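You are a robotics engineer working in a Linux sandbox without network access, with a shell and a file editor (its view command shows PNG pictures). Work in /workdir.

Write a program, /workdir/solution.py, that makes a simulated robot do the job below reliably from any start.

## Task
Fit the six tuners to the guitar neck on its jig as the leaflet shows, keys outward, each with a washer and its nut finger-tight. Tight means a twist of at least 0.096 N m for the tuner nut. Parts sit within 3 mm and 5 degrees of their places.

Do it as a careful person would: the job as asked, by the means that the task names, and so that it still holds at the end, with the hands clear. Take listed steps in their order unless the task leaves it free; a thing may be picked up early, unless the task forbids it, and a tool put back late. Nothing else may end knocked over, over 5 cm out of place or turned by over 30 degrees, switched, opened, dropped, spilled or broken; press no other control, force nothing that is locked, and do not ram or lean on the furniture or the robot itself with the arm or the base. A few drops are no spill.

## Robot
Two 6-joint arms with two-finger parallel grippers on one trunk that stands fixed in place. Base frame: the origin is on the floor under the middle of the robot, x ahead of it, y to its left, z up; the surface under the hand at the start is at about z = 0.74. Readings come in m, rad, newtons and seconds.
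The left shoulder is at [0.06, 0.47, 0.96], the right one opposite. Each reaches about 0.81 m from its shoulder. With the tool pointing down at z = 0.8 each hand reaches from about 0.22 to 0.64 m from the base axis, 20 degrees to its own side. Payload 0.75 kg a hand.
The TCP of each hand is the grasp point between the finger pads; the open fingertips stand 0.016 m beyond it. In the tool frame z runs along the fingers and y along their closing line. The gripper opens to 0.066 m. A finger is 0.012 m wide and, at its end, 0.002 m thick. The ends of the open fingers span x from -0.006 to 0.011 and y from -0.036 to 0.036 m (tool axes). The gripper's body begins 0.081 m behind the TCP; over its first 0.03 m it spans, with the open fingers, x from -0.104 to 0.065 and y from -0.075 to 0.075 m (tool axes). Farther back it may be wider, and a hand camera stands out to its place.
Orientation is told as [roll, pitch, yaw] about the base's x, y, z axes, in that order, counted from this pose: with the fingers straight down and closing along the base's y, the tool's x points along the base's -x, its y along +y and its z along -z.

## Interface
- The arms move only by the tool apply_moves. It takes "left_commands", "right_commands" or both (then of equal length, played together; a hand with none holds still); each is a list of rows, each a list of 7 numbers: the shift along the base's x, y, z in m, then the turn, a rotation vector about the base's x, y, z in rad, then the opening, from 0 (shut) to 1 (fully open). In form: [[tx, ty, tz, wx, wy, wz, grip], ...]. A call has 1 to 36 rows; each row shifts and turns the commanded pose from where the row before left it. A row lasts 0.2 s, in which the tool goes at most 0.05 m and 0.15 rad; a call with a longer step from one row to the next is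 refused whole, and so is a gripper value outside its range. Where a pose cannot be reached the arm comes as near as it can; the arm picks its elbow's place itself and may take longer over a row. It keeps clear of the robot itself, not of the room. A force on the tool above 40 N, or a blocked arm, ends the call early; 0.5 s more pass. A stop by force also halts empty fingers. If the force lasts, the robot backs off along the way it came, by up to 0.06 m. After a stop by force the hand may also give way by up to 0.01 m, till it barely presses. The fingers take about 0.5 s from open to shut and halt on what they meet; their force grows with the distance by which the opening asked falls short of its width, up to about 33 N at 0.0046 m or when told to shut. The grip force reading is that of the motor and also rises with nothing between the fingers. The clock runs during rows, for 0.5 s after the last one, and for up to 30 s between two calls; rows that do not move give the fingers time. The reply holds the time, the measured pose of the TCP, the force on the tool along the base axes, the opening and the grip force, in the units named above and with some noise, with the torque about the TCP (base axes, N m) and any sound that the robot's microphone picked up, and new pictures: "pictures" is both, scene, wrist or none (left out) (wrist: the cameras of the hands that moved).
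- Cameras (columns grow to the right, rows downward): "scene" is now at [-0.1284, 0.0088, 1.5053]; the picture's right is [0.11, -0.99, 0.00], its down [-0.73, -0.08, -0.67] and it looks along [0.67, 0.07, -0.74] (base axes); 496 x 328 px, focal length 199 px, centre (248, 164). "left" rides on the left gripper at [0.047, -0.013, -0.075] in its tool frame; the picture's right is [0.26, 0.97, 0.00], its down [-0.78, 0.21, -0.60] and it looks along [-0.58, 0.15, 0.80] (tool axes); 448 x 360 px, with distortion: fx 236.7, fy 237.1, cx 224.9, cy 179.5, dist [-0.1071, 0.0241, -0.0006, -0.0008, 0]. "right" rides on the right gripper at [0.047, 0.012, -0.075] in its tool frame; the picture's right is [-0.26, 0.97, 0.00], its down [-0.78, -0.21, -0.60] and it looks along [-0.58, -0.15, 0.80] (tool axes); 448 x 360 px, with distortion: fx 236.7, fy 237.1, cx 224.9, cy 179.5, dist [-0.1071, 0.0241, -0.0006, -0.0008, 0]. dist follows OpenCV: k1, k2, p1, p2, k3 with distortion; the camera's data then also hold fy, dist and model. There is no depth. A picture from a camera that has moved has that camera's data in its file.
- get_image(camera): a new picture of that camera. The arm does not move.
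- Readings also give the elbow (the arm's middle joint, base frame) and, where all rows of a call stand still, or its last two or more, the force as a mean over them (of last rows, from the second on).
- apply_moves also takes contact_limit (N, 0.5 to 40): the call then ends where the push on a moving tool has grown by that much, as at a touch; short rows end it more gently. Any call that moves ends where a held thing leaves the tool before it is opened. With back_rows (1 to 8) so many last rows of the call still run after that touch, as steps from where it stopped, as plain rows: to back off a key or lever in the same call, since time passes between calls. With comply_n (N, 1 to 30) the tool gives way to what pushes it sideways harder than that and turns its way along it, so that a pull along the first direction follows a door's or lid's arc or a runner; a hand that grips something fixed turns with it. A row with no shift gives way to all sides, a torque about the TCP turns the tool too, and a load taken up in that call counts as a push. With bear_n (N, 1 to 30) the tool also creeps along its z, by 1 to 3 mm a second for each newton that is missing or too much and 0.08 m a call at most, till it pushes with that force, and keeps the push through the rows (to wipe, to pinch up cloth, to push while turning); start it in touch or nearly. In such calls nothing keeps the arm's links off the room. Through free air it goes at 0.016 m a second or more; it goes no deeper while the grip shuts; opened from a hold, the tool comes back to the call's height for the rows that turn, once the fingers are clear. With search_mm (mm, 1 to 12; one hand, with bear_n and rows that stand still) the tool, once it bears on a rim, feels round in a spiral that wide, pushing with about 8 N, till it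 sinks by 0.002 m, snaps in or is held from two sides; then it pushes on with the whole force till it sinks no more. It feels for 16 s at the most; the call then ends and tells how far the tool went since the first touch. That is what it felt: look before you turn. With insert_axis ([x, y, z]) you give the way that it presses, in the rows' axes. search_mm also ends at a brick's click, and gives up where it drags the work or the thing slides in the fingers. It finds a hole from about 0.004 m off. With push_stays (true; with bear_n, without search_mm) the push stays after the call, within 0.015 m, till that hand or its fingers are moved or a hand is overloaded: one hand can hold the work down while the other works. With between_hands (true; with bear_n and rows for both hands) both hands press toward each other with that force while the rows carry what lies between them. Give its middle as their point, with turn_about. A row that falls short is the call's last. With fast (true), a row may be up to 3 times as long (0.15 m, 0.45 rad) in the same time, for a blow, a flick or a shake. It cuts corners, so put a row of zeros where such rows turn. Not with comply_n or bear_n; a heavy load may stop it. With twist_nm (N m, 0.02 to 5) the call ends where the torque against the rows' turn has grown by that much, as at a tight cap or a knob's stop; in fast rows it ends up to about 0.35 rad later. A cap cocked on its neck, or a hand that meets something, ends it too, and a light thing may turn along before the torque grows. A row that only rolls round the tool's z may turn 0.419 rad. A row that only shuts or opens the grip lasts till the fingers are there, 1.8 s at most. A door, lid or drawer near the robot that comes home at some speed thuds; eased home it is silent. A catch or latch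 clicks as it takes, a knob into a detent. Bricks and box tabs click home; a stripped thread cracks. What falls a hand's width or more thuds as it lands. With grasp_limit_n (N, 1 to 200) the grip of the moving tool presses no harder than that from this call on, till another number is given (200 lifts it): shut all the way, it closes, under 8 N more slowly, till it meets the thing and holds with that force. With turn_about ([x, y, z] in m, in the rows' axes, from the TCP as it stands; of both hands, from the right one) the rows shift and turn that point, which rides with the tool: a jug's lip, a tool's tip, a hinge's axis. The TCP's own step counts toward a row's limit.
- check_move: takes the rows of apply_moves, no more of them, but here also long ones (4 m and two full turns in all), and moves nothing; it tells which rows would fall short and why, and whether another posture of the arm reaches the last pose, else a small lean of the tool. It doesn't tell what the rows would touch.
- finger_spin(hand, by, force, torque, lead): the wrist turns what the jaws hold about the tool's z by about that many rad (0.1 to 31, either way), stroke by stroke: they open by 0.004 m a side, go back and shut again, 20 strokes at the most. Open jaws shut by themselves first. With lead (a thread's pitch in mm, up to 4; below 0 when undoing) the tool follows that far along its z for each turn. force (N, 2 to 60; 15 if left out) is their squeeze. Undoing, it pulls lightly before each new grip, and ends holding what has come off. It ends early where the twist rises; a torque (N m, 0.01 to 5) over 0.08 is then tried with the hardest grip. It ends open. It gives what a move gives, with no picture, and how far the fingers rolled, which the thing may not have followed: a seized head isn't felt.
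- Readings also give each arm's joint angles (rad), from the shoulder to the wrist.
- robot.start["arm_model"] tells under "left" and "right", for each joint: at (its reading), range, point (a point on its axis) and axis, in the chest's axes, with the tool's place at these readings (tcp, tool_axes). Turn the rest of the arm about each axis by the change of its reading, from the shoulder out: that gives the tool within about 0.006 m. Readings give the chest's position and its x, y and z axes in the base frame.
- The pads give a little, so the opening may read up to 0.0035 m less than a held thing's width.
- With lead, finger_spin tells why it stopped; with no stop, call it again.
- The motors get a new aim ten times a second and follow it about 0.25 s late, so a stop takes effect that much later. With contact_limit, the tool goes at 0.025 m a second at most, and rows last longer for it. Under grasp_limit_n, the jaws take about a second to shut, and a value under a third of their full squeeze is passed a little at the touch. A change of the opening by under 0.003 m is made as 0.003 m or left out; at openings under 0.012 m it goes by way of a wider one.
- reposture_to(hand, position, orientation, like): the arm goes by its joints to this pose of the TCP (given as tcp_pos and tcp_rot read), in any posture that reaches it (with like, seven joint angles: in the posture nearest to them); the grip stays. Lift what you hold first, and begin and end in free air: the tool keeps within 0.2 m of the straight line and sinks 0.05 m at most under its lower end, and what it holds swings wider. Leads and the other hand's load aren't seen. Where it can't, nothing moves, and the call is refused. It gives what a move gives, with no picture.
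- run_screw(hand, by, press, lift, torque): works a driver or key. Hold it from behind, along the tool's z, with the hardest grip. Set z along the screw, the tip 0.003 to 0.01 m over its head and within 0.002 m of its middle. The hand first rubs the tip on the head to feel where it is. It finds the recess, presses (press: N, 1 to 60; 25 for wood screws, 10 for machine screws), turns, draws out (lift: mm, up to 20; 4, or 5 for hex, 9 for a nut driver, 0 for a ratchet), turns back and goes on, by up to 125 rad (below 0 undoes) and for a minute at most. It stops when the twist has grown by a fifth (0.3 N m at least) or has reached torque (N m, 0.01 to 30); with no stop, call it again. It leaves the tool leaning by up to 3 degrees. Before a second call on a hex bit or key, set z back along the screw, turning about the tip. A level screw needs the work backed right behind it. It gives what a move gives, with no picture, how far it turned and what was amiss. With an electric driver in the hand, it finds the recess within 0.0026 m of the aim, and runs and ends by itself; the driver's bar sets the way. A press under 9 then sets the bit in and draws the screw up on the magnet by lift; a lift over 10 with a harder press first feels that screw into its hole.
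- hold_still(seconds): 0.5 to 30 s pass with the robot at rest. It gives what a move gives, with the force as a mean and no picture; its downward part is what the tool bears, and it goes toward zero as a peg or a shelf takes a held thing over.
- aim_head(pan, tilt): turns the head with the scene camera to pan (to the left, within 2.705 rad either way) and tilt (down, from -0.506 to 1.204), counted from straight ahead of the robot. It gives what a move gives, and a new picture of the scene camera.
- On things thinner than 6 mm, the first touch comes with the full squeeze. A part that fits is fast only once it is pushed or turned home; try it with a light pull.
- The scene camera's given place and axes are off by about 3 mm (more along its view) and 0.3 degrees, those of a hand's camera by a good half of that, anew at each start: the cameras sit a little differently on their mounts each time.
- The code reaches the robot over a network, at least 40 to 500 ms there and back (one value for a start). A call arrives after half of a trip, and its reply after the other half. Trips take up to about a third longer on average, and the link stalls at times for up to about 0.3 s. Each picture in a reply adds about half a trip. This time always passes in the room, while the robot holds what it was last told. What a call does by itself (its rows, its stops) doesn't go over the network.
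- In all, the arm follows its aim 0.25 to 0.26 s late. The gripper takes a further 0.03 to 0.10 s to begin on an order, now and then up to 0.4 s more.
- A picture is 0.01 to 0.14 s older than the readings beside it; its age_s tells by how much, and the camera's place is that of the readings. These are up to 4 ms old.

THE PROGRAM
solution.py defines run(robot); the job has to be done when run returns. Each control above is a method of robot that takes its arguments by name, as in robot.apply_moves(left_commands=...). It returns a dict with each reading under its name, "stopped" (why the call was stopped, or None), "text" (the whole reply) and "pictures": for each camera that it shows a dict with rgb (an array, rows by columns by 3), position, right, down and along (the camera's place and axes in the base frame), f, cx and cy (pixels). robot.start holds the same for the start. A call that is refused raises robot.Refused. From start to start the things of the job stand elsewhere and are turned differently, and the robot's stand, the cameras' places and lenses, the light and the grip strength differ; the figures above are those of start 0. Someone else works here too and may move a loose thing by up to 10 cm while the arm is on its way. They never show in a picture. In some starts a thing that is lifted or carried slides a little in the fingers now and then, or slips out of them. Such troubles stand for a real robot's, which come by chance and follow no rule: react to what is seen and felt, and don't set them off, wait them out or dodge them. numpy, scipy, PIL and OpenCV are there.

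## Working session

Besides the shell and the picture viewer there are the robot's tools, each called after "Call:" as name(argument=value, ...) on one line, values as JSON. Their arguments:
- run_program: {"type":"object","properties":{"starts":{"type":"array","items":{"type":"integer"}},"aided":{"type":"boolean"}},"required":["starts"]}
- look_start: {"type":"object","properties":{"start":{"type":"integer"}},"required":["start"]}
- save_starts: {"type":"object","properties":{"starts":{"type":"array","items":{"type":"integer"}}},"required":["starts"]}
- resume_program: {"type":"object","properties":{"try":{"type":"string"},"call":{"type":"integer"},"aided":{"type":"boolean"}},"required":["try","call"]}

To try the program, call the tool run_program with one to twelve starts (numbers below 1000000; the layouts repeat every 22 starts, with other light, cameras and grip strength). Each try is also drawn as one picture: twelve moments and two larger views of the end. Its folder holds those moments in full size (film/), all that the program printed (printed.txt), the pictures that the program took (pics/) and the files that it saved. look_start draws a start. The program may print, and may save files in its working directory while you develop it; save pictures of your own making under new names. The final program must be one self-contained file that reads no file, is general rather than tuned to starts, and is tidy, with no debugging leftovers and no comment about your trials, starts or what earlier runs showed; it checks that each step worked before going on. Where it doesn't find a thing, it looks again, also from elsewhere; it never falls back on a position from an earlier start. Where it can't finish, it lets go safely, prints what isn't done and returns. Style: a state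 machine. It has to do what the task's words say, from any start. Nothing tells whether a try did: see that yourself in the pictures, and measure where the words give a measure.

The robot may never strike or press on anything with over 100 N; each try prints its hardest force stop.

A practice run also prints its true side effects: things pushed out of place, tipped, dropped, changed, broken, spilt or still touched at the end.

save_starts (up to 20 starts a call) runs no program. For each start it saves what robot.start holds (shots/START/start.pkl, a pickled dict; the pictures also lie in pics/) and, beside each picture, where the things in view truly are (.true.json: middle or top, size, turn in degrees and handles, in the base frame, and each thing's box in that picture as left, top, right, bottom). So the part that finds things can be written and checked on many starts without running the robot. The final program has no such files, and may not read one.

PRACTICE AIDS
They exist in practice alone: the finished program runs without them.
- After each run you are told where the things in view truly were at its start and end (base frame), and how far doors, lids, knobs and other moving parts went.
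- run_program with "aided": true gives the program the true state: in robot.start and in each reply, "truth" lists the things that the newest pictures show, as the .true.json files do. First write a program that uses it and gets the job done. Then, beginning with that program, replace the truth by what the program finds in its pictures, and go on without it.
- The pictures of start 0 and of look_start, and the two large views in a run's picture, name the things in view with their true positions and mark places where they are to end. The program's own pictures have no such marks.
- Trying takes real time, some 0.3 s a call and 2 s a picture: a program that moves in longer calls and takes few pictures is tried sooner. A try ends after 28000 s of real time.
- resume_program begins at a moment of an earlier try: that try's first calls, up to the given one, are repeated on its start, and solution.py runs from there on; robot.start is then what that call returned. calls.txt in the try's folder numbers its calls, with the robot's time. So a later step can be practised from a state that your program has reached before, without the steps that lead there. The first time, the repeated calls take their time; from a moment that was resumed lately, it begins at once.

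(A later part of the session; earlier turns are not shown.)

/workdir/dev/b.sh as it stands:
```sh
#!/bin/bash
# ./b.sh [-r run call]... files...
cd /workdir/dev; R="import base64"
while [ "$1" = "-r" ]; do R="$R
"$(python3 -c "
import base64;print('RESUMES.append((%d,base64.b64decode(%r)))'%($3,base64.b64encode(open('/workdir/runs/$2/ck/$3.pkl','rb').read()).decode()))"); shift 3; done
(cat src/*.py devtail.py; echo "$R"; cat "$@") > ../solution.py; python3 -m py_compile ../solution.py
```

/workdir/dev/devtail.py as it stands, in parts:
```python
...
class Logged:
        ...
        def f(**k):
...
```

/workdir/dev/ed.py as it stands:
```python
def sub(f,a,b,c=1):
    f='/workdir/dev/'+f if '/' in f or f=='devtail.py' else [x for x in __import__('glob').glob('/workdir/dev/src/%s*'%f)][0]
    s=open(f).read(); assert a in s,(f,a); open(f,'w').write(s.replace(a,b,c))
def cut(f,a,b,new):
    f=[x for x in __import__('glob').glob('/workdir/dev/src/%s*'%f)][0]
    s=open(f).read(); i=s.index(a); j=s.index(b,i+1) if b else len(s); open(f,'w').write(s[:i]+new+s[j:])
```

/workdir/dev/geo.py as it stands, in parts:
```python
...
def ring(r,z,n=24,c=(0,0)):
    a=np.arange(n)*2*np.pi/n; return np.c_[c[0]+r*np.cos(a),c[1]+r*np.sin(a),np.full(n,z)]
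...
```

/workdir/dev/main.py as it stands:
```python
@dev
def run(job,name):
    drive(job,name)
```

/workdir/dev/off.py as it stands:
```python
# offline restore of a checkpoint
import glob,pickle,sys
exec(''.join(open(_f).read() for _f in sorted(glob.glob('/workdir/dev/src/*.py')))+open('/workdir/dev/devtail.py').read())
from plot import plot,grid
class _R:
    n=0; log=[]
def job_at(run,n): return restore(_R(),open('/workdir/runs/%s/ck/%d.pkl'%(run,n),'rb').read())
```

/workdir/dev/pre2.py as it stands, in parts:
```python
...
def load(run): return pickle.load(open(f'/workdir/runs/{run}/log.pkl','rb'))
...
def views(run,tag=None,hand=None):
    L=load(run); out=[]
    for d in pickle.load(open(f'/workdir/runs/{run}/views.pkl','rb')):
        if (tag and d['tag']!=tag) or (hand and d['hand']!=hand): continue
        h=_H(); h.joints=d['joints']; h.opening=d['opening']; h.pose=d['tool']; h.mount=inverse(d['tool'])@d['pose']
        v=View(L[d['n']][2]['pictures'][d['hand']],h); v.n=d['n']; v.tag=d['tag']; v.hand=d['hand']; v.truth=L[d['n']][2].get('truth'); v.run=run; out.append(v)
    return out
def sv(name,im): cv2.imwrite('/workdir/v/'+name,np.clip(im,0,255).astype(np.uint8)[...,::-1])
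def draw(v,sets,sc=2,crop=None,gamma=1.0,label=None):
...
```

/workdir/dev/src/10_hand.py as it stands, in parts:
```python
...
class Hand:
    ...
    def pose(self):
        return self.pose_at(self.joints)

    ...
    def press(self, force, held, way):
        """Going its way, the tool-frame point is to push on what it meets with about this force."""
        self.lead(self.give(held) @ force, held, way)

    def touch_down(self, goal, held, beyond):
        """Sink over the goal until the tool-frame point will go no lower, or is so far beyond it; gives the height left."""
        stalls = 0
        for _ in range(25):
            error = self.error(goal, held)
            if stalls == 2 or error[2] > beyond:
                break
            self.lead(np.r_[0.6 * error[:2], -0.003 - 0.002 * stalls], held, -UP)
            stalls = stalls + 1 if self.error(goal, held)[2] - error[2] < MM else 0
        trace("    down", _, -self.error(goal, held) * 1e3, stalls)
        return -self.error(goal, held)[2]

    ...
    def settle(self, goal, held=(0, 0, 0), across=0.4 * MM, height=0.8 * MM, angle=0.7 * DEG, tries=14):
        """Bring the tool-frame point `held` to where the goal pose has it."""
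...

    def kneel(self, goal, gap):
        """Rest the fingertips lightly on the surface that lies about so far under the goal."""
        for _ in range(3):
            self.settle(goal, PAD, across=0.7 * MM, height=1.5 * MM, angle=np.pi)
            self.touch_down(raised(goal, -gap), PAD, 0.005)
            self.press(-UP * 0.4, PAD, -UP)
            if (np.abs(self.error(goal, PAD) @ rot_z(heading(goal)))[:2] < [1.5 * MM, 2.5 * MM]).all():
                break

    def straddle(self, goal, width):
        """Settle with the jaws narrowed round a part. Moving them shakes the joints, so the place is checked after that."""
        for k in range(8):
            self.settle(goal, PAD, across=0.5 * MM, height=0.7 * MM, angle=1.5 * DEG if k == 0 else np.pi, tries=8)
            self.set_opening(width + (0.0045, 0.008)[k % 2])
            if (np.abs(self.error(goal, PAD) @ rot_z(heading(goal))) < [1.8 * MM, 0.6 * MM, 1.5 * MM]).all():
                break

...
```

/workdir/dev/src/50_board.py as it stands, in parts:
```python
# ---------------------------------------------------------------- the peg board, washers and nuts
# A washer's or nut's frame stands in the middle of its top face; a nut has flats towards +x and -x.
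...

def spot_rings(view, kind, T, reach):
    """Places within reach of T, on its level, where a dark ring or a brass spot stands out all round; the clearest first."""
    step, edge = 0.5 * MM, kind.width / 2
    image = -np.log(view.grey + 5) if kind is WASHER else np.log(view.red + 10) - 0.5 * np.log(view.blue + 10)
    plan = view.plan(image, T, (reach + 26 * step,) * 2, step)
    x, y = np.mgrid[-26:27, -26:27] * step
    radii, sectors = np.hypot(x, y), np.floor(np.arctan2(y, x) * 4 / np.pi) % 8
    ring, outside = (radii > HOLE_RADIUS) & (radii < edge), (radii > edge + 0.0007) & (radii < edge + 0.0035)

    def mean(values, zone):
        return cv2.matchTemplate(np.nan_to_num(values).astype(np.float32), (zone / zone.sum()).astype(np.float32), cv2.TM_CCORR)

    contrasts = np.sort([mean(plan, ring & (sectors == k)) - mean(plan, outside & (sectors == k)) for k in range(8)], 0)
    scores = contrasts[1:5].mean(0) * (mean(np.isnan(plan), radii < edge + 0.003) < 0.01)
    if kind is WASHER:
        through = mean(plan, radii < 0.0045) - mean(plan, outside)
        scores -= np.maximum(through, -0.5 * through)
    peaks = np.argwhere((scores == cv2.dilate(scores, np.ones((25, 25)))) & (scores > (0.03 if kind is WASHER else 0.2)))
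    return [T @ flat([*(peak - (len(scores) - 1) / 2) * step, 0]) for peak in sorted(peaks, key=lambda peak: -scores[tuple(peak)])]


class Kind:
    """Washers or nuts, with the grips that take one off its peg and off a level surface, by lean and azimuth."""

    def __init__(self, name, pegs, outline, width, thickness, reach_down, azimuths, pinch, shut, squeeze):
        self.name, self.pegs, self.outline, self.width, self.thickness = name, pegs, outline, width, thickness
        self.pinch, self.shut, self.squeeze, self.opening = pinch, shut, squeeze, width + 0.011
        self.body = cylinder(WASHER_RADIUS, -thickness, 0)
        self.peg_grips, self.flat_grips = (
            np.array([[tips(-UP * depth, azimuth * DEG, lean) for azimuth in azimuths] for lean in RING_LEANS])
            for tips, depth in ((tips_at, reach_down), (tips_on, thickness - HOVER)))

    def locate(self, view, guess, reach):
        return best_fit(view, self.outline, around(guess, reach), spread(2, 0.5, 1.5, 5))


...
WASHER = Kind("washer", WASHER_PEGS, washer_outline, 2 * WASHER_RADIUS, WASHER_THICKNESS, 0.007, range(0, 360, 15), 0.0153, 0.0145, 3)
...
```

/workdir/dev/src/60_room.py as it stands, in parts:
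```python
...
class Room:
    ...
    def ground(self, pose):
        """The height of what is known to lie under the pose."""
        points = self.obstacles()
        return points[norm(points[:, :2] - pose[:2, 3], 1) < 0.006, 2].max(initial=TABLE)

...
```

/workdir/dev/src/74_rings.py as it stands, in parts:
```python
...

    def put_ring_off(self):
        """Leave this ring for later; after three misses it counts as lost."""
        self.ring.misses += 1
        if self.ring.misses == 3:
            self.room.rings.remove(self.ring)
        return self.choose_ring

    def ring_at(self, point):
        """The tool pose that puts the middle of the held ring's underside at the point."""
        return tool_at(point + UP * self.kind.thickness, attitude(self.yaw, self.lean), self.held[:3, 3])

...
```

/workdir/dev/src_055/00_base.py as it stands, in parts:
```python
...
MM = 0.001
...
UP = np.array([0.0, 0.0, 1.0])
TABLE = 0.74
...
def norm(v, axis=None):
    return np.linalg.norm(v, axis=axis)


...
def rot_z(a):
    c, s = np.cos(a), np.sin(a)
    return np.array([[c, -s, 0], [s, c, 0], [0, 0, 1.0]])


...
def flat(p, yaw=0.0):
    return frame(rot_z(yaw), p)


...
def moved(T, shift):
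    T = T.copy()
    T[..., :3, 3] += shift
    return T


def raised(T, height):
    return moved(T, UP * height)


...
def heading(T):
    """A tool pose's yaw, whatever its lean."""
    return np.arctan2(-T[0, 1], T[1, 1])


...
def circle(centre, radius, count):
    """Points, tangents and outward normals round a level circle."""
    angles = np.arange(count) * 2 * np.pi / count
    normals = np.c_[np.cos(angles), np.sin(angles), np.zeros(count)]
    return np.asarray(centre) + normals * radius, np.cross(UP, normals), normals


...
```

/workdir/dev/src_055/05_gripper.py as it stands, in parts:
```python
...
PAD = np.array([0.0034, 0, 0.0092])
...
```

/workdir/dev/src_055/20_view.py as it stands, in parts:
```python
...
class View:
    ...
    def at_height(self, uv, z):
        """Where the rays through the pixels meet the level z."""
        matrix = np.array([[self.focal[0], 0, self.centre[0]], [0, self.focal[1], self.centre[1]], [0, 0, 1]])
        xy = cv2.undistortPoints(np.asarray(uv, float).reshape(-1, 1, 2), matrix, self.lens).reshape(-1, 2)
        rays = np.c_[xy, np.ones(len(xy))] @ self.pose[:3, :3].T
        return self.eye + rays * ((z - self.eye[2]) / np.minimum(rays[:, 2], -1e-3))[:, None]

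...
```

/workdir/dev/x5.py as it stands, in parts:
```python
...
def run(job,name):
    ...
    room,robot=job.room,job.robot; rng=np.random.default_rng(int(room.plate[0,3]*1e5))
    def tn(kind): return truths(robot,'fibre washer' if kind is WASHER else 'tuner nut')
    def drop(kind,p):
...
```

View /workdir/v/a.png

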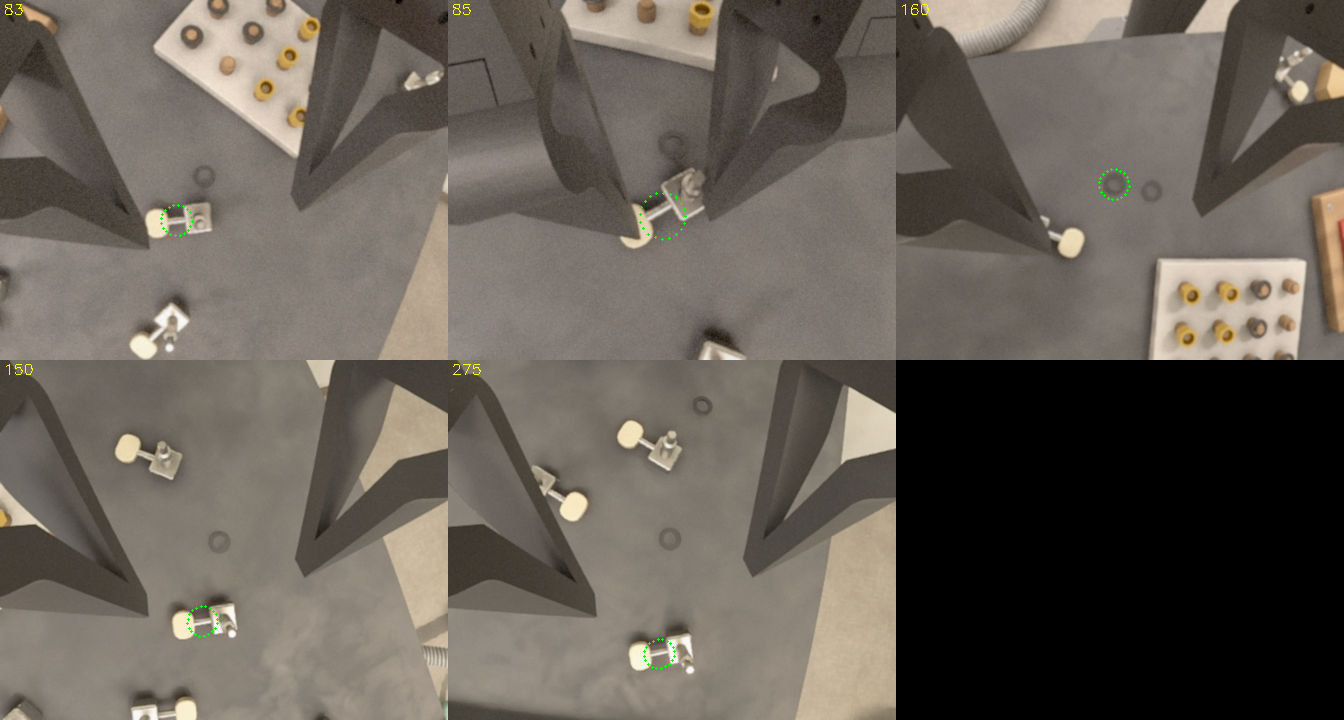

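```bash
cd /workdir/dev; cat > e.py <<'EOF'
from ed import *
sub('60','points[:, :2] - pose[:2, 3], 1) < 0.006','points[:, :2] - pose[:2, 3], 1) < 0.009')
sub('50','''    scores = contrasts[1:5].mean(0) * (mean(np.isnan(plan), radii < edge + 0.003) < 0.01)
''','''    scores = contrasts[1:5].mean(0) * (mean(np.isnan(plan), radii < edge + 0.003) < 0.01)
    scores -= 0.3 * np.maximum(contrasts[6] - 3 * contrasts[1:5].mean(0) - 0.1, 0)
''')
sub('10','''            if stalls == 2 or error[2] > beyond:''','''            if stalls >= (2 if error[2] > -0.0025 else 4) or error[2] > beyond:''')
cut('10','    def kneel(','    def straddle(','''    def kneel(self, goal, gap):
        """Rest the fingertips lightly on the surface that lies about so far under the goal, allowing for their skid."""
        aim = goal
        for _ in range(5):
            self.settle(aim, PAD, across=0.7 * MM, height=1.5 * MM, angle=np.pi, tries=8)
            self.touch_down(raised(aim, -gap), PAD, 0.005)
            self.press(-UP * 0.4, PAD, -UP)
            error = self.error(raised(goal, -gap), PAD)
            if (np.abs(error @ rot_z(heading(goal))) < [1.5 * MM, 2.5 * MM, 2.5 * MM]).all():
                break
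            aim = moved(goal, np.clip((aim - goal)[:3, 3] + 0.6 * error, -0.004, 0.004) * [1, 1, 0])

''')
cut('74','    def put_ring_off(','    def ring_at(','''    def put_ring_off(self):
        """Leave a ring on a peg for later; after three misses, or off its peg, it has to be found anew."""
        self.ring.misses += 1
        if self.ring.peg is not None and self.ring.misses < 3:
            return self.choose_ring
        self.room.rings.remove(self.ring)
        self.last_held = self.ring.pose[:2, 3]
        return self.search_ring

''')
EOF
python3 e.py; cat > y6.py <<'EOF'
from pre2 import *
import collections
src=open('src/50_board.py').read()
src=src[src.index('def spot_rings'):src.index('class Kind')].replace('for peak in sorted','if 0 else (T @ flat([*(peak - (len(scores) - 1) / 2) * step, 0]),scores[tuple(peak)]) for peak in sorted')
exec(src)
for run in sorted(glob.glob('/workdir/runs/056*')):
    run=run.split('/')[-1]; L=load(run); hit=[];fal=[];mis=0
    for v in views(run,'dropped'):
        tr=next((L[i][2]['truth'] for i in (v.n,v.n-1) if L[i][2].get('truth')),[])
        W=[np.array(t['centre']) for t in tr if t['name']=='fibre washer' and t['centre'][2]<0.743]
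        S=spot_rings(v,WASHER,flat(v.at_height([v.centre],TABLE+0.0016)[0]),0.15)
        oth=[np.array(t['centre']) for t in tr if t['name']=='peg board']
        for T,s in S:
            if any(norm(T[:2,3]-w[:2])<0.016 for w in W): hit.append(s)
            elif not any(norm(T[:2,3]-w[:2])<0.11 for w in oth): fal.append((round(float(s),2),v.n,*(T[:2,3]*1e3).round().astype(int).tolist()))
    print(run,len(hit),np.round(np.percentile(hit,[0,20,50]),3) if hit else '',len(fal),sorted(fal)[::-1][:5])
EOF
python3 y6.py
```

```text
056_start0 8 [0.04 0.17 0.19] 114 [(0.69, 133, 596, -301), (0.65, 133, 597, -263), (0.65, 86, 603, -258), (0.65, 86, 602, -297), (0.64, 154, 597, -300)]
056_start13 7 [0.14 0.14 0.17] 128 [(0.65, 94, 540, -153), (0.61, 236, 539, -149), (0.6, 286, 544, -165), (0.5, 286, 580, -175), (0.47, 215, 568, -156)]
056_start15 15 [0.03 0.08 0.15] 65 [(0.42, 138, 576, -24), (0.38, 297, 427, -211), (0.3, 356, 424, -138), (0.28, 297, 346, -170), (0.28, 138, 418, -138)]
056_start17 9 [0.14 0.17 0.18] 138 [(0.75, 63, 504, -140), (0.69, 63, 492, -177), (0.66, 169, 500, -166), (0.66, 63, 540, -152), (0.62, 169, 511, -129)]
056_start2 5 [0.06 0.11 0.21] 66 [(0.33, 202, 673, -141), (0.32, 77, 271, -203), (0.29, 174, 552, -244), (0.28, 174, 673, -142), (0.26, 77, 314, -82)]
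056_start4 18 [0.03 0.16 0.19] 185 [(0.72, 413, 595, -242), (0.68, 337, 599, -235), (0.64, 316, 601, -237), (0.61, 413, 632, -203), (0.55, 413, 633, -240)]
056_start6 2 [0.12 0.16 0.22] 40 [(0.36, 337, 226, -169), (0.35, 359, 226, -173), (0.31, 420, 604, -86), (0.13, 420, 546, -4), (0.09, 420, 550, 7)]
056_start9 5 [0.03 0.04 0.05] 77 [(0.77, 199, 548, -288), (0.71, 83, 551, -278), (0.62, 199, 585, -296), (0.56, 199, 578, -333), (0.55, 83, 581, -323)]
```

```bash
cd /workdir/dev; cat > y6.py <<'EOF'
exec(open('off.py').read())
from pre2 import views,load,draw,sv
src=open('src/50_board.py').read()
src=src[src.index('def spot_rings'):src.index('class Kind')].replace('for peak in sorted','if 0 else (T @ flat([*(peak - (len(scores) - 1) / 2) * step, 0]),scores[tuple(peak)]) for peak in sorted')
exec(src); ims=[]
for run in sorted(glob.glob('/workdir/runs/056*')):
    run=run.split('/')[-1]; L=load(run); hit=[];fal=[];mis=0
    job,_=job_at(run,max(int(f.split('/')[-1][:-4]) for f in glob.glob(f'/workdir/runs/{run}/ck/*')))
    for v in views(run,'dropped'):
        tr=next((L[i][2]['truth'] for i in (v.n,v.n-1) if L[i][2].get('truth')),[])
        W=[np.array(t['centre']) for t in tr if t['name']=='fibre washer' and t['centre'][2]<0.743]
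        S=spot_rings(v,WASHER,flat(v.at_height([v.centre],TABLE+0.0016)[0]),0.15)
        for T,s in S:
            if abs(job.room.ground(T)-TABLE)>0.003 or any(norm(T[:2,3]-t['centre'][:2])<0.05 for t in tr if t['name']=='tuner'): continue
            if any(norm(T[:2,3]-w[:2])<0.016 for w in W): hit.append(s)
            else:
                fal.append((round(float(s),2),v.n,*(T[:2,3]*1e3).round().astype(int).tolist()))
                if s>0.05: ims.append(cv2.resize(draw(v,[circle(T[:3,3],0.013,20)[0]],2,(T[:3,3],50),0.6,'%.2f'%s),(160,160)))
    print(run,len(hit),np.round(np.percentile(hit,[0,20,50]),3) if hit else '',len(fal),sorted(fal)[::-1][:5])
ims=ims[::max(len(ims)//40,1)][:40]
while len(ims)%8: ims.append(ims[0]*0)
sv('a.png',np.vstack([np.hstack(ims[i:i+8]) for i in range(0,len(ims),8)]))
EOF
python3 y6.py
```

```text
056_start0 8 [0.04 0.17 0.19] 8 [(0.18, 284, 382, -216), (0.06, 218, 261, -250), (0.05, 218, 273, -275), (0.05, 218, 271, -269), (0.04, 218, 298, -177)]
056_start13 7 [0.14 0.14 0.17] 12 [(0.11, 255, 481, -117), (0.11, 236, 504, -320), (0.09, 286, 444, -143), (0.09, 286, 439, -153), (0.09, 215, 516, -291)]
056_start15 14 [0.03 0.07 0.13] 10 [(0.16, 297, 320, -99), (0.09, 356, 400, -58), (0.08, 174, 242, 30), (0.07, 356, 386, -64), (0.07, 84, 239, -98)]
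056_start17 9 [0.14 0.17 0.18] 2 [(0.04, 261, 445, -159), (0.03, 85, 318, -18)]
056_start2 5 [0.06 0.11 0.21] 7 [(0.1, 202, 602, -184), (0.09, 202, 606, -173), (0.08, 174, 642, -183), (0.06, 264, 305, -151), (0.06, 264, 164, -197)]
056_start4 18 [0.03 0.16 0.19] 5 [(0.07, 371, 313, -307), (0.07, 371, 202, -374), (0.07, 371, 199, -384), (0.05, 371, 317, -296), (0.03, 391, 396, -181)]
056_start6 2 [0.12 0.16 0.22] 11 [(0.13, 420, 546, -4), (0.09, 420, 550, 7), (0.09, 387, 547, 9), (0.09, 337, 302, -276), (0.08, 359, 251, -269)]
056_start9 0  5 [(0.13, 154, 373, -257), (0.11, 199, 373, -252), (0.07, 173, 371, -246), (0.07, 154, 370, -247), (0.06, 173, 376, -257)]
```

View /workdir/v/a.png

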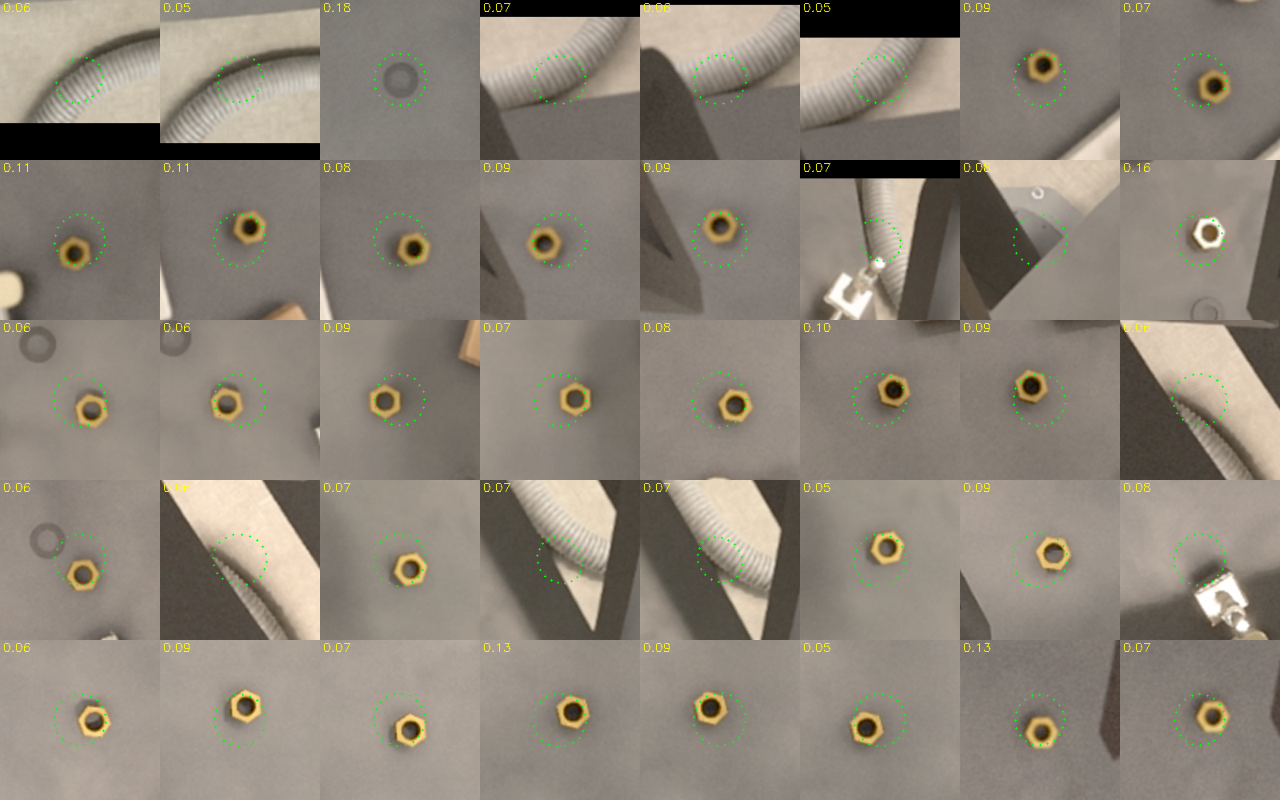

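```bash
cd /workdir/dev; cat > e.py <<'EOF'
from ed import *
sub('50','''    scores -= 0.3 * np.maximum(contrasts[6] - 3 * contrasts[1:5].mean(0) - 0.1, 0)
''','')
sub('50','''        scores -= np.maximum(through, -0.5 * through)
''','''        unevenness = np.sqrt(np.abs(mean(plan ** 2, outside) - mean(plan, outside) ** 2))
        scores -= np.maximum(through, -0.5 * through) + 0.8 * unevenness
''')
EOF
python3 e.py; sed -i 's/if s>0.05: ims/if s>0.0: ims/' y6.py; python3 y6.py
```

```text
056_start0 7 [0.14 0.14 0.17] 1 [(0.15, 284, 382, -217)]
056_start13 7 [0.09 0.12 0.14] 0 []
056_start15 11 [0.05 0.06 0.12] 0 []
056_start17 9 [0.11 0.13 0.14] 0 []
056_start2 3 [0.12 0.14 0.18] 0 []
056_start4 16 [0.09 0.14 0.17] 0 []
056_start6 1 [0.28 0.28 0.28] 0 []
056_start9 0  0 []
```

```bash
cd /workdir/dev; ./b.sh main.py; rm -rf src_056; cp -r src src_056
```

```text
(no output)
```

Call:
run_program(starts=[22,23,24,25,27,28,31,32,34,35,37,38], aided=true)

```text
start 22: the program ran to its end; ended at 2074 s after 1252 calls; force stops 0; side effects: none; picture: runs/057_start22/film.png
truly, at the start (base frame, m): guitar neck middle [0.379, 0.163, 0.754], turned -88.0 degrees; tuner middle [0.489, -0.468, 0.762], turned -85.0 degrees; fibre washer middle [0.582, -0.269, 0.761], turned -91.0 degrees; tuner middle [0.569, -0.462, 0.762], turned 33.0 degrees; fibre washer middle [0.616, -0.27, 0.761], turned -91.0 degrees; tuner middle [0.502, -0.208, 0.762], turned -17.0 degrees; fibre washer middle [0.65, -0.271, 0.761], turned -91.0 degrees; tuner middle [0.483, -0.285, 0.762], turned 69.0 degrees; fibre washer middle [0.581, -0.303, 0.761], turned -91.0 degrees; tuner middle [0.4, -0.276, 0.762], turned 143.0 degrees; fibre washer middle [0.615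, -0.304, 0.761], turned -91.0 degrees; tuner middle [0.72, -0.256, 0.762], turned 58.0 degrees; fibre washer middle [0.649, -0.305, 0.761], turned -91.0 degrees; tuner nut middle [0.58, -0.337, 0.763], turned -91.0 degrees; tuner nut middle [0.614, -0.338, 0.763], turned -91.0 degrees; tuner nut middle [0.648, -0.339, 0.763], turned -91.0 degrees
truly, at the end (base frame, m): guitar neck middle [0.542, 0.147, 0.778], turned -90.0 degrees; peg board middle [0.612, -0.322, 0.752], turned -91.0 degrees

start 23: the program ran to its end; ended at 3036 s after 1943 calls; force stops 0; side effects: none; picture: runs/057_start23/film.png
truly, at the start (base frame, m): guitar neck middle [0.348, 0.151, 0.754], turned -93.0 degrees; tuner middle [0.695, -0.251, 0.762], turned 125.0 degrees; fibre washer middle [0.533, -0.182, 0.761], turned -91.0 degrees; tuner middle [0.307, -0.289, 0.762], turned 9.0 degrees; fibre washer middle [0.567, -0.183, 0.761], turned -91.0 degrees; tuner middle [0.409, -0.438, 0.762], turned 70.0 degrees; fibre washer middle [0.601, -0.184, 0.761], turned -91.0 degrees; tuner middle [0.365, -0.317, 0.762], turned 168.0 degrees; fibre washer middle [0.532, -0.216, 0.761], turned -91.0 degrees; tuner middle [0.434, -0.366, 0.762], turned -119.0 degrees; tuner middle [0.589, -0.389, 0.762], turned 11.0 degrees; fibre washer middle [0.6, -0.218, 0.761], turned -91.0 degrees; tuner nut middle [0.531, -0.25, 0.763], turned -91.0 degrees; tuner nut middle [0.531, -0.284, 0.763], turned -91.0 degrees; tuner nut middle [0.565, -0.285, 0.763], turned -91.0 degrees; tuner nut middle [0.599, -0.286, 0.763], turned -91.0 degrees
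truly, at the end (base frame, m): guitar neck middle [0.493, 0.197, 0.778], turned -90.0 degrees; tuner middle [0.453, -0.071, 0.774], turned -92.0 degrees; fibre washer middle [0.468, -0.034, 0.779], turned -102.0 degrees; tuner middle [0.453, 0.004, 0.774], turned -90.0 degrees; fibre washer middle [0.518, -0.034, 0.779], turned -32.0 degrees; tuner middle [0.453, -0.034, 0.774], turned -92.0 degrees; fibre washer middle [0.518, 0.004, 0.779], turned -83.0 degrees; tuner middle [0.532, -0.034, 0.774], turned 89.0 degrees; fibre washer middle [0.518, -0.072, 0.779], turned -103.0 degrees; tuner middle [0.532, -0.072, 0.774], turned 90.0 degrees; fibre washer middle [0.468, -0.072, 0.779], turned -117.0 degrees; tuner middle [0.533, 0.004, 0.774], turned 90.0 degrees; fibre washer middle [0.468, 0.004, 0.779], turned -65.0 degrees; tuner nut middle [0.468, -0.072, 0.783], turned -124.0 degrees; tuner nut middle [0.468, 0.004, 0.783], turned -31.0 degrees; tuner nut middle [0.518, 0.004, 0.783], turned -56.0 degrees

start 24: the program ran to its end; ended at 2532 s after 1178 calls; force stops 0; side effects: none; picture: runs/057_start24/film.png
truly, at the start (base frame, m): guitar neck middle [0.283, 0.322, 0.754], turned -92.0 degrees; tuner middle [0.403, -0.177, 0.762], turned 25.0 degrees; fibre washer middle [0.486, -0.033, 0.761], turned -91.0 degrees; tuner middle [0.564, -0.24, 0.762], turned -36.0 degrees; fibre washer middle [0.52, -0.033, 0.761], turned -91.0 degrees; tuner middle [0.282, -0.197, 0.762], turned -92.0 degrees; fibre washer middle [0.554, -0.033, 0.761], turned -91.0 degrees; tuner middle [0.386, -0.044, 0.762], turned -172.0 degrees; fibre washer middle [0.485, -0.067, 0.761], turned -91.0 degrees; tuner middle [0.301, -0.072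, 0.762], turned -109.0 degrees; fibre washer middle [0.519, -0.067, 0.761], turned -91.0 degrees; tuner middle [0.681, -0.141, 0.762], turned 30.0 degrees; fibre washer middle [0.553, -0.067, 0.761], turned -91.0 degrees; tuner nut middle [0.485, -0.101, 0.763], turned -91.0 degrees; tuner nut middle [0.519, -0.101, 0.763], turned -91.0 degrees; tuner nut middle [0.553, -0.101, 0.763], turned -91.0 degrees
truly, at the end (base frame, m): guitar neck middle [0.323, 0.336, 0.754], turned -96.0 degrees; tuner middle [0.482, 0.116, 0.774], turned 90.0 degrees; fibre washer middle [0.486, -0.033, 0.761], turned -91.0 degrees; tuner middle [0.482, 0.078, 0.774], turned 90.0 degrees; fibre washer middle [0.52, -0.033, 0.761], turned -91.0 degrees; tuner middle [0.404, 0.116, 0.773], turned -91.0 degrees; fibre washer middle [0.554, -0.033, 0.761], turned -91.0 degrees; tuner middle [0.403, 0.154, 0.773], turned -90.0 degrees; fibre washer middle [0.485, -0.067, 0.761], turned -91.0 degrees; tuner middle [0.482, 0.154, 0.774], turned 89.0 degrees; tuner middle [0.404, 0.077, 0.773], turned -86.0 degrees; tuner nut middle [0.553, -0.101, 0.763], turned -91.0 degrees; tuner nut middle [0.519, -0.135, 0.763], turned -91.0 degrees; tuner nut middle [0.553, -0.135, 0.763], turned -91.0 degrees

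start 25: the program ran to its end; ended at 2340 s after 1432 calls; force stops 0; side effects: none; picture: runs/057_start25/film.png
truly, at the start (base frame, m): guitar neck middle [0.329, 0.247, 0.754], turned -87.0 degrees; tuner middle [0.5, -0.215, 0.762], turned -131.0 degrees; tuner middle [0.37, -0.218, 0.762], turned -21.0 degrees; fibre washer middle [0.654, -0.229, 0.761], turned -119.0 degrees; tuner middle [0.341, -0.141, 0.762], turned 159.0 degrees; fibre washer middle [0.683, -0.246, 0.761], turned -119.0 degrees; tuner middle [0.393, -0.29, 0.762], turned -32.0 degrees; tuner middle [0.483, -0.365, 0.762], turned -168.0 degrees; fibre washer middle [0.637, -0.259, 0.761], turned -119.0 degrees; tuner middle [0.422, -0.395, 0.762], turned -156.0 degrees; fibre washer middle [0.667, -0.276, 0.761], turned -119.0 degrees; tuner nut middle [0.591, -0.272, 0.763], turned -119.0 degrees; tuner nut middle [0.621, -0.289, 0.763], turned -119.0 degrees; tuner nut middle [0.65, -0.305, 0.763], turned -119.0 degrees; tuner nut middle [0.574, -0.302, 0.763], turned -119.0 degrees; tuner nut middle [0.604, -0.319, 0.763], turned -119.0 degrees
truly, at the end (base frame, m): guitar neck middle [0.493, 0.197, 0.778], turned -90.0 degrees; tuner middle [0.453, -0.033, 0.774], turned -92.0 degrees; fibre washer middle [0.468, -0.034, 0.779], turned -79.0 degrees; tuner middle [0.453, -0.072, 0.774], turned -90.0 degrees; tuner middle [0.532, 0.004, 0.774], turned 90.0 degrees; fibre washer middle [0.518, 0.004, 0.779], turned -38.0 degrees; tuner middle [0.454, 0.004, 0.774], turned -92.0 degrees; fibre washer middle [0.467, -0.072, 0.779], turned -104.0 degrees; fibre washer middle [0.518, -0.034, 0.779], turned -111.0 degrees; tuner middle [0.533, -0.034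, 0.774], turned 89.0 degrees; fibre washer middle [0.468, 0.004, 0.779], turned -94.0 degrees; tuner nut middle [0.468, -0.034, 0.783], turned -122.0 degrees; tuner nut middle [0.468, 0.004, 0.783], turned -93.0 degrees; tuner nut middle [0.468, -0.072, 0.783], turned -127.0 degrees

start 27: the program ran to its end; ended at 3147 s after 1404 calls; force stops 0; side effects: none; picture: runs/057_start27/film.png
truly, at the start (base frame, m): guitar neck middle [0.292, 0.199, 0.754], turned -93.0 degrees; tuner middle [0.687, -0.204, 0.762], turned 50.0 degrees; fibre washer middle [0.483, -0.224, 0.761], turned -98.0 degrees; tuner middle [0.566, -0.026, 0.762], turned 162.0 degrees; fibre washer middle [0.517, -0.229, 0.761], turned -98.0 degrees; tuner middle [0.478, -0.448, 0.762], turned -65.0 degrees; fibre washer middle [0.55, -0.234, 0.761], turned -98.0 degrees; tuner middle [0.416, -0.462, 0.762], turned 158.0 degrees; fibre washer middle [0.478, -0.258, 0.761], turned -98.0 degrees; tuner middle [0.266, -0.191, 0.762], turned -96.0 degrees; fibre washer middle [0.512, -0.263, 0.761], turned -98.0 degrees; tuner middle [0.266, -0.324, 0.762], turned 155.0 degrees; fibre washer middle [0.546, -0.268, 0.761], turned -98.0 degrees; tuner nut middle [0.473, -0.292, 0.763], turned -98.0 degrees; tuner nut middle [0.507, -0.296, 0.763], turned -98.0 degrees; tuner nut middle [0.541, -0.301, 0.763], turned -98.0 degrees
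truly, at the end (base frame, m): guitar neck middle [0.444, 0.147, 0.778], turned -90.0 degrees; tuner middle [0.403, -0.122, 0.774], turned -91.0 degrees; tuner middle [0.403, -0.084, 0.774], turned -91.0 degrees; tuner middle [0.403, -0.046, 0.774], turned -92.0 degrees; peg board middle [0.507, -0.28, 0.752], turned -98.0 degrees; tail block middle [0.408, 0.845, 0.76], turned 0.0 degrees; short brace middle [0.358, 0.888, 0.745], turned 0.0 degrees

start 28: the program ran to its end; ended at 2858 s after 1520 calls; force stops 0; side effects: none; picture: runs/057_start28/film.png
truly, at the start (base frame, m): guitar neck middle [0.235, 0.383, 0.754], turned -90.0 degrees; tuner middle [0.212, -0.022, 0.762], turned 38.0 degrees; fibre washer middle [0.455, -0.08, 0.761], turned -88.0 degrees; tuner middle [0.277, 0.006, 0.762], turned -173.0 degrees; fibre washer middle [0.489, -0.079, 0.761], turned -88.0 degrees; tuner middle [0.23, -0.174, 0.762], turned -79.0 degrees; fibre washer middle [0.523, -0.078, 0.761], turned -88.0 degrees; tuner middle [0.216, -0.278, 0.762], turned -74.0 degrees; fibre washer middle [0.456, -0.114, 0.761], turned -88.0 degrees; tuner middle [0.227, -0.095, 0.762], turned -86.0 degrees; fibre washer middle [0.49, -0.113, 0.761], turned -88.0 degrees; tuner middle [0.603, -0.084, 0.762], turned -3.0 degrees; fibre washer middle [0.524, -0.112, 0.761], turned -88.0 degrees; tuner nut middle [0.457, -0.148, 0.763], turned -88.0 degrees; tuner nut middle [0.491, -0.147, 0.763], turned -88.0 degrees; tuner nut middle [0.525, -0.145, 0.763], turned -88.0 degrees
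truly, at the end (base frame, m): guitar neck middle [0.392, 0.346, 0.778], turned -90.0 degrees; tuner middle [0.354, 0.154, 0.774], turned -91.0 degrees; fibre washer middle [0.368, 0.154, 0.779], turned -163.0 degrees; tuner middle [0.433, 0.153, 0.774], turned 89.0 degrees; fibre washer middle [0.418, 0.154, 0.779], turned 63.0 degrees; tuner middle [0.433, 0.077, 0.774], turned 89.0 degrees; fibre washer middle [0.418, 0.078, 0.779], turned -103.0 degrees; tuner middle [0.433, 0.115, 0.774], turned 89.0 degrees; fibre washer middle [0.418, 0.116, 0.779], turned 61.0 degrees; fibre washer middle [0.368, 0.115, 0.779], turned -96.0 degrees; tuner nut middle [0.418, 0.116, 0.783], turned 10.0 degrees; tuner nut middle [0.368, 0.116, 0.783], turned 4.0 degrees; tuner nut middle [0.418, 0.078, 0.783], turned -141.0 degrees; tuner nut middle [0.368, 0.154, 0.783], turned -10.0 degrees; tuner nut middle [0.418, 0.154, 0.783], turned -48.0 degrees; tuner leaflet middle [0.611, 0.325, 0.873], turned -74.0 degrees

start 31: the program ran to its end; ended at 2729 s after 1441 calls; force stops 0; side effects: none; picture: runs/057_start31/film.png
truly, at the start (base frame, m): guitar neck middle [0.304, 0.206, 0.754], turned -92.0 degrees; tuner middle [0.328, -0.352, 0.762], turned -112.0 degrees; fibre washer middle [0.543, -0.282, 0.761], turned -101.0 degrees; tuner middle [0.604, -0.479, 0.762], turned -106.0 degrees; fibre washer middle [0.577, -0.288, 0.761], turned -101.0 degrees; tuner middle [0.293, -0.224, 0.762], turned -79.0 degrees; fibre washer middle [0.61, -0.295, 0.761], turned -101.0 degrees; tuner middle [0.564, 0.029, 0.762], turned 19.0 degrees; fibre washer middle [0.537, -0.315, 0.761], turned -101.0 degrees; tuner middle [0.587, -0.088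, 0.762], turned 60.0 degrees; fibre washer middle [0.57, -0.321, 0.761], turned -101.0 degrees; tuner middle [0.395, -0.41, 0.762], turned -143.0 degrees; fibre washer middle [0.604, -0.328, 0.761], turned -101.0 degrees; tuner nut middle [0.53, -0.348, 0.763], turned -101.0 degrees; tuner nut middle [0.564, -0.355, 0.763], turned -101.0 degrees; tuner nut middle [0.597, -0.361, 0.763], turned -101.0 degrees
truly, at the end (base frame, m): guitar neck middle [0.444, 0.146, 0.778], turned -90.0 degrees; tuner middle [0.483, -0.122, 0.774], turned 90.0 degrees; tuner middle [0.404, -0.046, 0.774], turned -91.0 degrees; tuner middle [0.482, -0.047, 0.774], turned 88.0 degrees; tuner middle [0.403, -0.122, 0.774], turned -91.0 degrees; peg board middle [0.566, -0.339, 0.752], turned -101.0 degrees; tail block middle [0.408, 0.845, 0.76], turned 0.0 degrees; short brace middle [0.358, 0.888, 0.745], turned 0.0 degrees

start 32: the program ran to its end; ended at 3144 s after 1516 calls; force stops 0; side effects: none; picture: runs/057_start32/film.png
truly, at the start (base frame, m): guitar neck middle [0.227, 0.4, 0.754], turned -87.0 degrees; tuner middle [0.496, 0.077, 0.762], turned -12.0 degrees; tuner middle [0.246, -0.141, 0.762], turned 138.0 degrees; tuner middle [0.354, -0.146, 0.762], turned -164.0 degrees; tuner middle [0.354, -0.214, 0.762], turned 136.0 degrees; tuner middle [0.242, -0.216, 0.762], turned -148.0 degrees; tuner middle [0.39, -0.052, 0.762], turned -136.0 degrees; tuner leaflet middle [0.658, 0.325, 0.873], turned -98.0 degrees
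truly, at the end (base frame, m): guitar neck middle [0.392, 0.346, 0.778], turned -90.0 degrees; tuner middle [0.432, 0.154, 0.774], turned 88.0 degrees; fibre washer middle [0.418, 0.154, 0.779], turned -142.0 degrees; fibre washer middle [0.368, 0.116, 0.779], turned -24.0 degrees; tuner middle [0.432, 0.078, 0.774], turned 89.0 degrees; fibre washer middle [0.368, 0.154, 0.779], turned -12.0 degrees; fibre washer middle [0.418, 0.116, 0.779], turned 23.0 degrees; tuner middle [0.433, 0.116, 0.774], turned 89.0 degrees; fibre washer middle [0.417, 0.078, 0.779], turned -20.0 degrees; tuner middle [0.354, 0.154, 0.774], turned -91.0 degrees; tuner nut middle [0.418, 0.116, 0.783], turned -111.0 degrees; tuner nut middle [0.418, 0.078, 0.783], turned -56.0 degrees; tuner nut middle [0.368, 0.154, 0.783], turned -72.0 degrees; tuner nut middle [0.418, 0.154, 0.783], turned -115.0 degrees; tuner nut middle [0.368, 0.116, 0.783], turned -71.0 degrees; tuner leaflet middle [0.658, 0.325, 0.873], turned -98.0 degrees

start 34: the program ran to its end; ended at 2979 s after 1825 calls; force stops 1, the hardest at 48 N; side effects: none; picture: runs/057_start34/film.png
truly, at the start (base frame, m): guitar neck middle [0.264, 0.281, 0.754], turned -90.0 degrees; tuner middle [0.288, -0.153, 0.762], turned 168.0 degrees; tuner middle [0.348, -0.222, 0.762], turned -84.0 degrees; tuner middle [0.35, -0.304, 0.762], turned 136.0 degrees; tuner middle [0.265, -0.282, 0.762], turned 62.0 degrees; tuner middle [0.581, -0.007, 0.762], turned 139.0 degrees; tuner middle [0.594, -0.37, 0.762], turned -144.0 degrees; peg board middle [0.571, -0.205, 0.752], turned -93.0 degrees
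truly, at the end (base frame, m): guitar neck middle [0.443, 0.246, 0.778], turned -90.0 degrees; tuner middle [0.482, 0.054, 0.774], turned 89.0 degrees; fibre washer middle [0.419, -0.022, 0.779], turned -70.0 degrees; tuner middle [0.482, 0.016, 0.774], turned 89.0 degrees; fibre washer middle [0.468, 0.016, 0.779], turned -89.0 degrees; tuner middle [0.404, 0.054, 0.774], turned -92.0 degrees; fibre washer middle [0.468, 0.054, 0.779], turned -20.0 degrees; fibre washer middle [0.418, 0.016, 0.779], turned -39.0 degrees; tuner middle [0.404, -0.022, 0.774], turned -90.0 degrees; tuner middle [0.404, 0.016, 0.774], turned -91.0 degrees; fibre washer middle [0.418, 0.054, 0.779], turned -76.0 degrees; tuner nut middle [0.418, 0.016, 0.783], turned -115.0 degrees; tuner nut middle [0.468, 0.016, 0.783], turned -58.0 degrees; tuner nut middle [0.418, 0.054, 0.783], turned -101.0 degrees; tuner nut middle [0.418, -0.022, 0.783], turned 167.0 degrees; tuner nut middle [0.468, 0.054, 0.783], turned -56.0 degrees

start 35: the program ran to its end; ended at 3135 s after 1296 calls; force stops 1, the hardest at 40 N; side effects: none; picture: runs/057_start35/film.png
truly, at the start (base frame, m): guitar neck middle [0.374, 0.273, 0.754], turned -89.0 degrees; tuner middle [0.448, -0.324, 0.762], turned 145.0 degrees; fibre washer middle [0.543, -0.132, 0.761], turned -106.0 degrees; tuner middle [0.356, -0.085, 0.762], turned 128.0 degrees; fibre washer middle [0.576, -0.141, 0.761], turned -106.0 degrees; tuner middle [0.381, -0.15, 0.762], turned 68.0 degrees; fibre washer middle [0.609, -0.151, 0.761], turned -106.0 degrees; tuner middle [0.45, 0.142, 0.762], turned 178.0 degrees; fibre washer middle [0.534, -0.164, 0.761], turned -106.0 degrees; tuner middle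 [0.627, 0.165, 0.762], turned -152.0 degrees; fibre washer middle [0.566, -0.174, 0.761], turned -106.0 degrees; tuner middle [0.653, -0.324, 0.762], turned -23.0 degrees; fibre washer middle [0.599, -0.183, 0.761], turned -106.0 degrees; tuner nut middle [0.524, -0.197, 0.763], turned -106.0 degrees; tuner nut middle [0.557, -0.207, 0.763], turned -106.0 degrees; tuner nut middle [0.59, -0.216, 0.763], turned -106.0 degrees
truly, at the end (base frame, m): guitar neck middle [0.543, 0.247, 0.778], turned -90.0 degrees; tuner middle [0.583, 0.016, 0.774], turned 90.0 degrees; fibre washer middle [0.518, -0.022, 0.779], turned -97.0 degrees; tuner middle [0.583, -0.022, 0.774], turned 90.0 degrees; fibre washer middle [0.519, 0.055, 0.779], turned -110.0 degrees; tuner middle [0.504, 0.016, 0.774], turned -90.0 degrees; fibre washer middle [0.568, 0.016, 0.779], turned -118.0 degrees; tuner middle [0.583, 0.054, 0.774], turned 90.0 degrees; fibre washer middle [0.518, 0.016, 0.779], turned -118.0 degrees; tuner middle [0.504, 0.054, 0.774], turned -90.0 degrees; tuner middle [0.504, -0.022, 0.774], turned -90.0 degrees; fibre washer middle [0.568, -0.022, 0.78], turned -124.0 degrees; tuner nut middle [0.591, -0.217, 0.763], turned -107.0 degrees; tuner nut middle [0.581, -0.249, 0.763], turned -107.0 degrees

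start 37: the program ran to its end; ended at 2330 s after 1256 calls; force stops 0; side effects: none; picture: runs/057_start37/film.png
truly, at the start (base frame, m): guitar neck middle [0.36, 0.385, 0.754], turned -99.0 degrees; tuner middle [0.425, -0.136, 0.762], turned -111.0 degrees; fibre washer middle [0.529, -0.101, 0.761], turned -90.0 degrees; tuner middle [0.427, -0.206, 0.762], turned -158.0 degrees; fibre washer middle [0.563, -0.101, 0.761], turned -90.0 degrees; tuner middle [0.279, -0.049, 0.762], turned 142.0 degrees; fibre washer middle [0.597, -0.101, 0.761], turned -90.0 degrees; tuner middle [0.574, -0.027, 0.762], turned -25.0 degrees; fibre washer middle [0.529, -0.135, 0.761], turned -90.0 degrees; tuner middle [0.347, -0.166, 0.762], turned 58.0 degrees; fibre washer middle [0.563, -0.135, 0.761], turned -90.0 degrees; tuner middle [0.682, -0.239, 0.762], turned 74.0 degrees; fibre washer middle [0.597, -0.135, 0.761], turned -90.0 degrees; tuner nut middle [0.529, -0.169, 0.763], turned -90.0 degrees; tuner nut middle [0.563, -0.169, 0.763], turned -90.0 degrees; tuner nut middle [0.597, -0.169, 0.763], turned -90.0 degrees
truly, at the end (base frame, m): guitar neck middle [0.492, 0.297, 0.778], turned -90.0 degrees; tuner middle [0.454, 0.066, 0.774], turned -90.0 degrees; fibre washer middle [0.517, 0.066, 0.779], turned -105.0 degrees; tuner middle [0.532, 0.066, 0.774], turned 90.0 degrees; fibre washer middle [0.518, 0.028, 0.779], turned -60.0 degrees; tuner middle [0.532, 0.104, 0.774], turned 90.0 degrees; fibre washer middle [0.438, 0.074, 0.764], turned -78.0 degrees; tuner middle [0.454, 0.028, 0.774], turned -90.0 degrees; fibre washer middle [0.468, 0.066, 0.779], turned -112.0 degrees; tuner middle [0.453, 0.104, 0.774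], turned -90.0 degrees; fibre washer middle [0.467, 0.104, 0.779], turned -123.0 degrees; tuner middle [0.532, 0.028, 0.774], turned 90.0 degrees; fibre washer middle [0.468, 0.028, 0.779], turned -127.0 degrees; tuner nut middle [0.562, -0.205, 0.763], turned -89.0 degrees; tuner nut middle [0.596, -0.205, 0.763], turned -89.0 degrees

start 38: the program ran to its end; ended at 3055 s after 1911 calls; force stops 0; side effects: none; picture: runs/057_start38/film.png
truly, at the start (base frame, m): guitar neck middle [0.346, 0.233, 0.754], turned -94.0 degrees; tuner middle [0.617, 0.016, 0.762], turned 4.0 degrees; tuner middle [0.443, -0.303, 0.762], turned -16.0 degrees; fibre washer middle [0.62, -0.236, 0.761], turned -102.0 degrees; tuner middle [0.392, -0.331, 0.762], turned 8.0 degrees; fibre washer middle [0.653, -0.243, 0.761], turned -102.0 degrees; tuner middle [0.364, -0.169, 0.762], turned -151.0 degrees; fibre washer middle [0.58, -0.262, 0.761], turned -102.0 degrees; tuner middle [0.424, -0.244, 0.762], turned -73.0 degrees; fibre washer middle [0.613, -0.269, 0.761], turned -102.0 degrees; tuner middle [0.609, -0.101, 0.762], turned -40.0 degrees; fibre washer middle [0.646, -0.276, 0.761], turned -102.0 degrees; tuner nut middle [0.573, -0.295, 0.763], turned -102.0 degrees; tuner nut middle [0.606, -0.302, 0.763], turned -102.0 degrees; tuner nut middle [0.64, -0.309, 0.763], turned -102.0 degrees; tuner nut middle [0.566, -0.329, 0.763], turned -102.0 degrees
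truly, at the end (base frame, m): guitar neck middle [0.494, 0.197, 0.778], turned -90.0 degrees; tuner middle [0.453, -0.072, 0.774], turned -90.0 degrees; fibre washer middle [0.518, -0.072, 0.779], turned -90.0 degrees; tuner middle [0.532, -0.034, 0.774], turned 89.0 degrees; fibre washer middle [0.468, 0.004, 0.779], turned -28.0 degrees; tuner middle [0.453, 0.004, 0.774], turned -90.0 degrees; fibre washer middle [0.518, 0.005, 0.779], turned -37.0 degrees; tuner middle [0.532, 0.004, 0.774], turned 90.0 degrees; fibre washer middle [0.468, -0.033, 0.779], turned -60.0 degrees; tuner middle [0.532, -0.072, 0.774], turned 90.0 degrees; tuner middle [0.454, -0.034, 0.774], turned -91.0 degrees; fibre washer middle [0.518, -0.034, 0.779], turned -129.0 degrees; tuner nut middle [0.518, -0.034, 0.783], turned -95.0 degrees; tuner nut middle [0.518, 0.004, 0.783], turned -43.0 degrees; tuner nut middle [0.468, -0.034, 0.783], turned -107.0 degrees; tuner nut middle [0.518, -0.072, 0.783], turned -153.0 degrees
```

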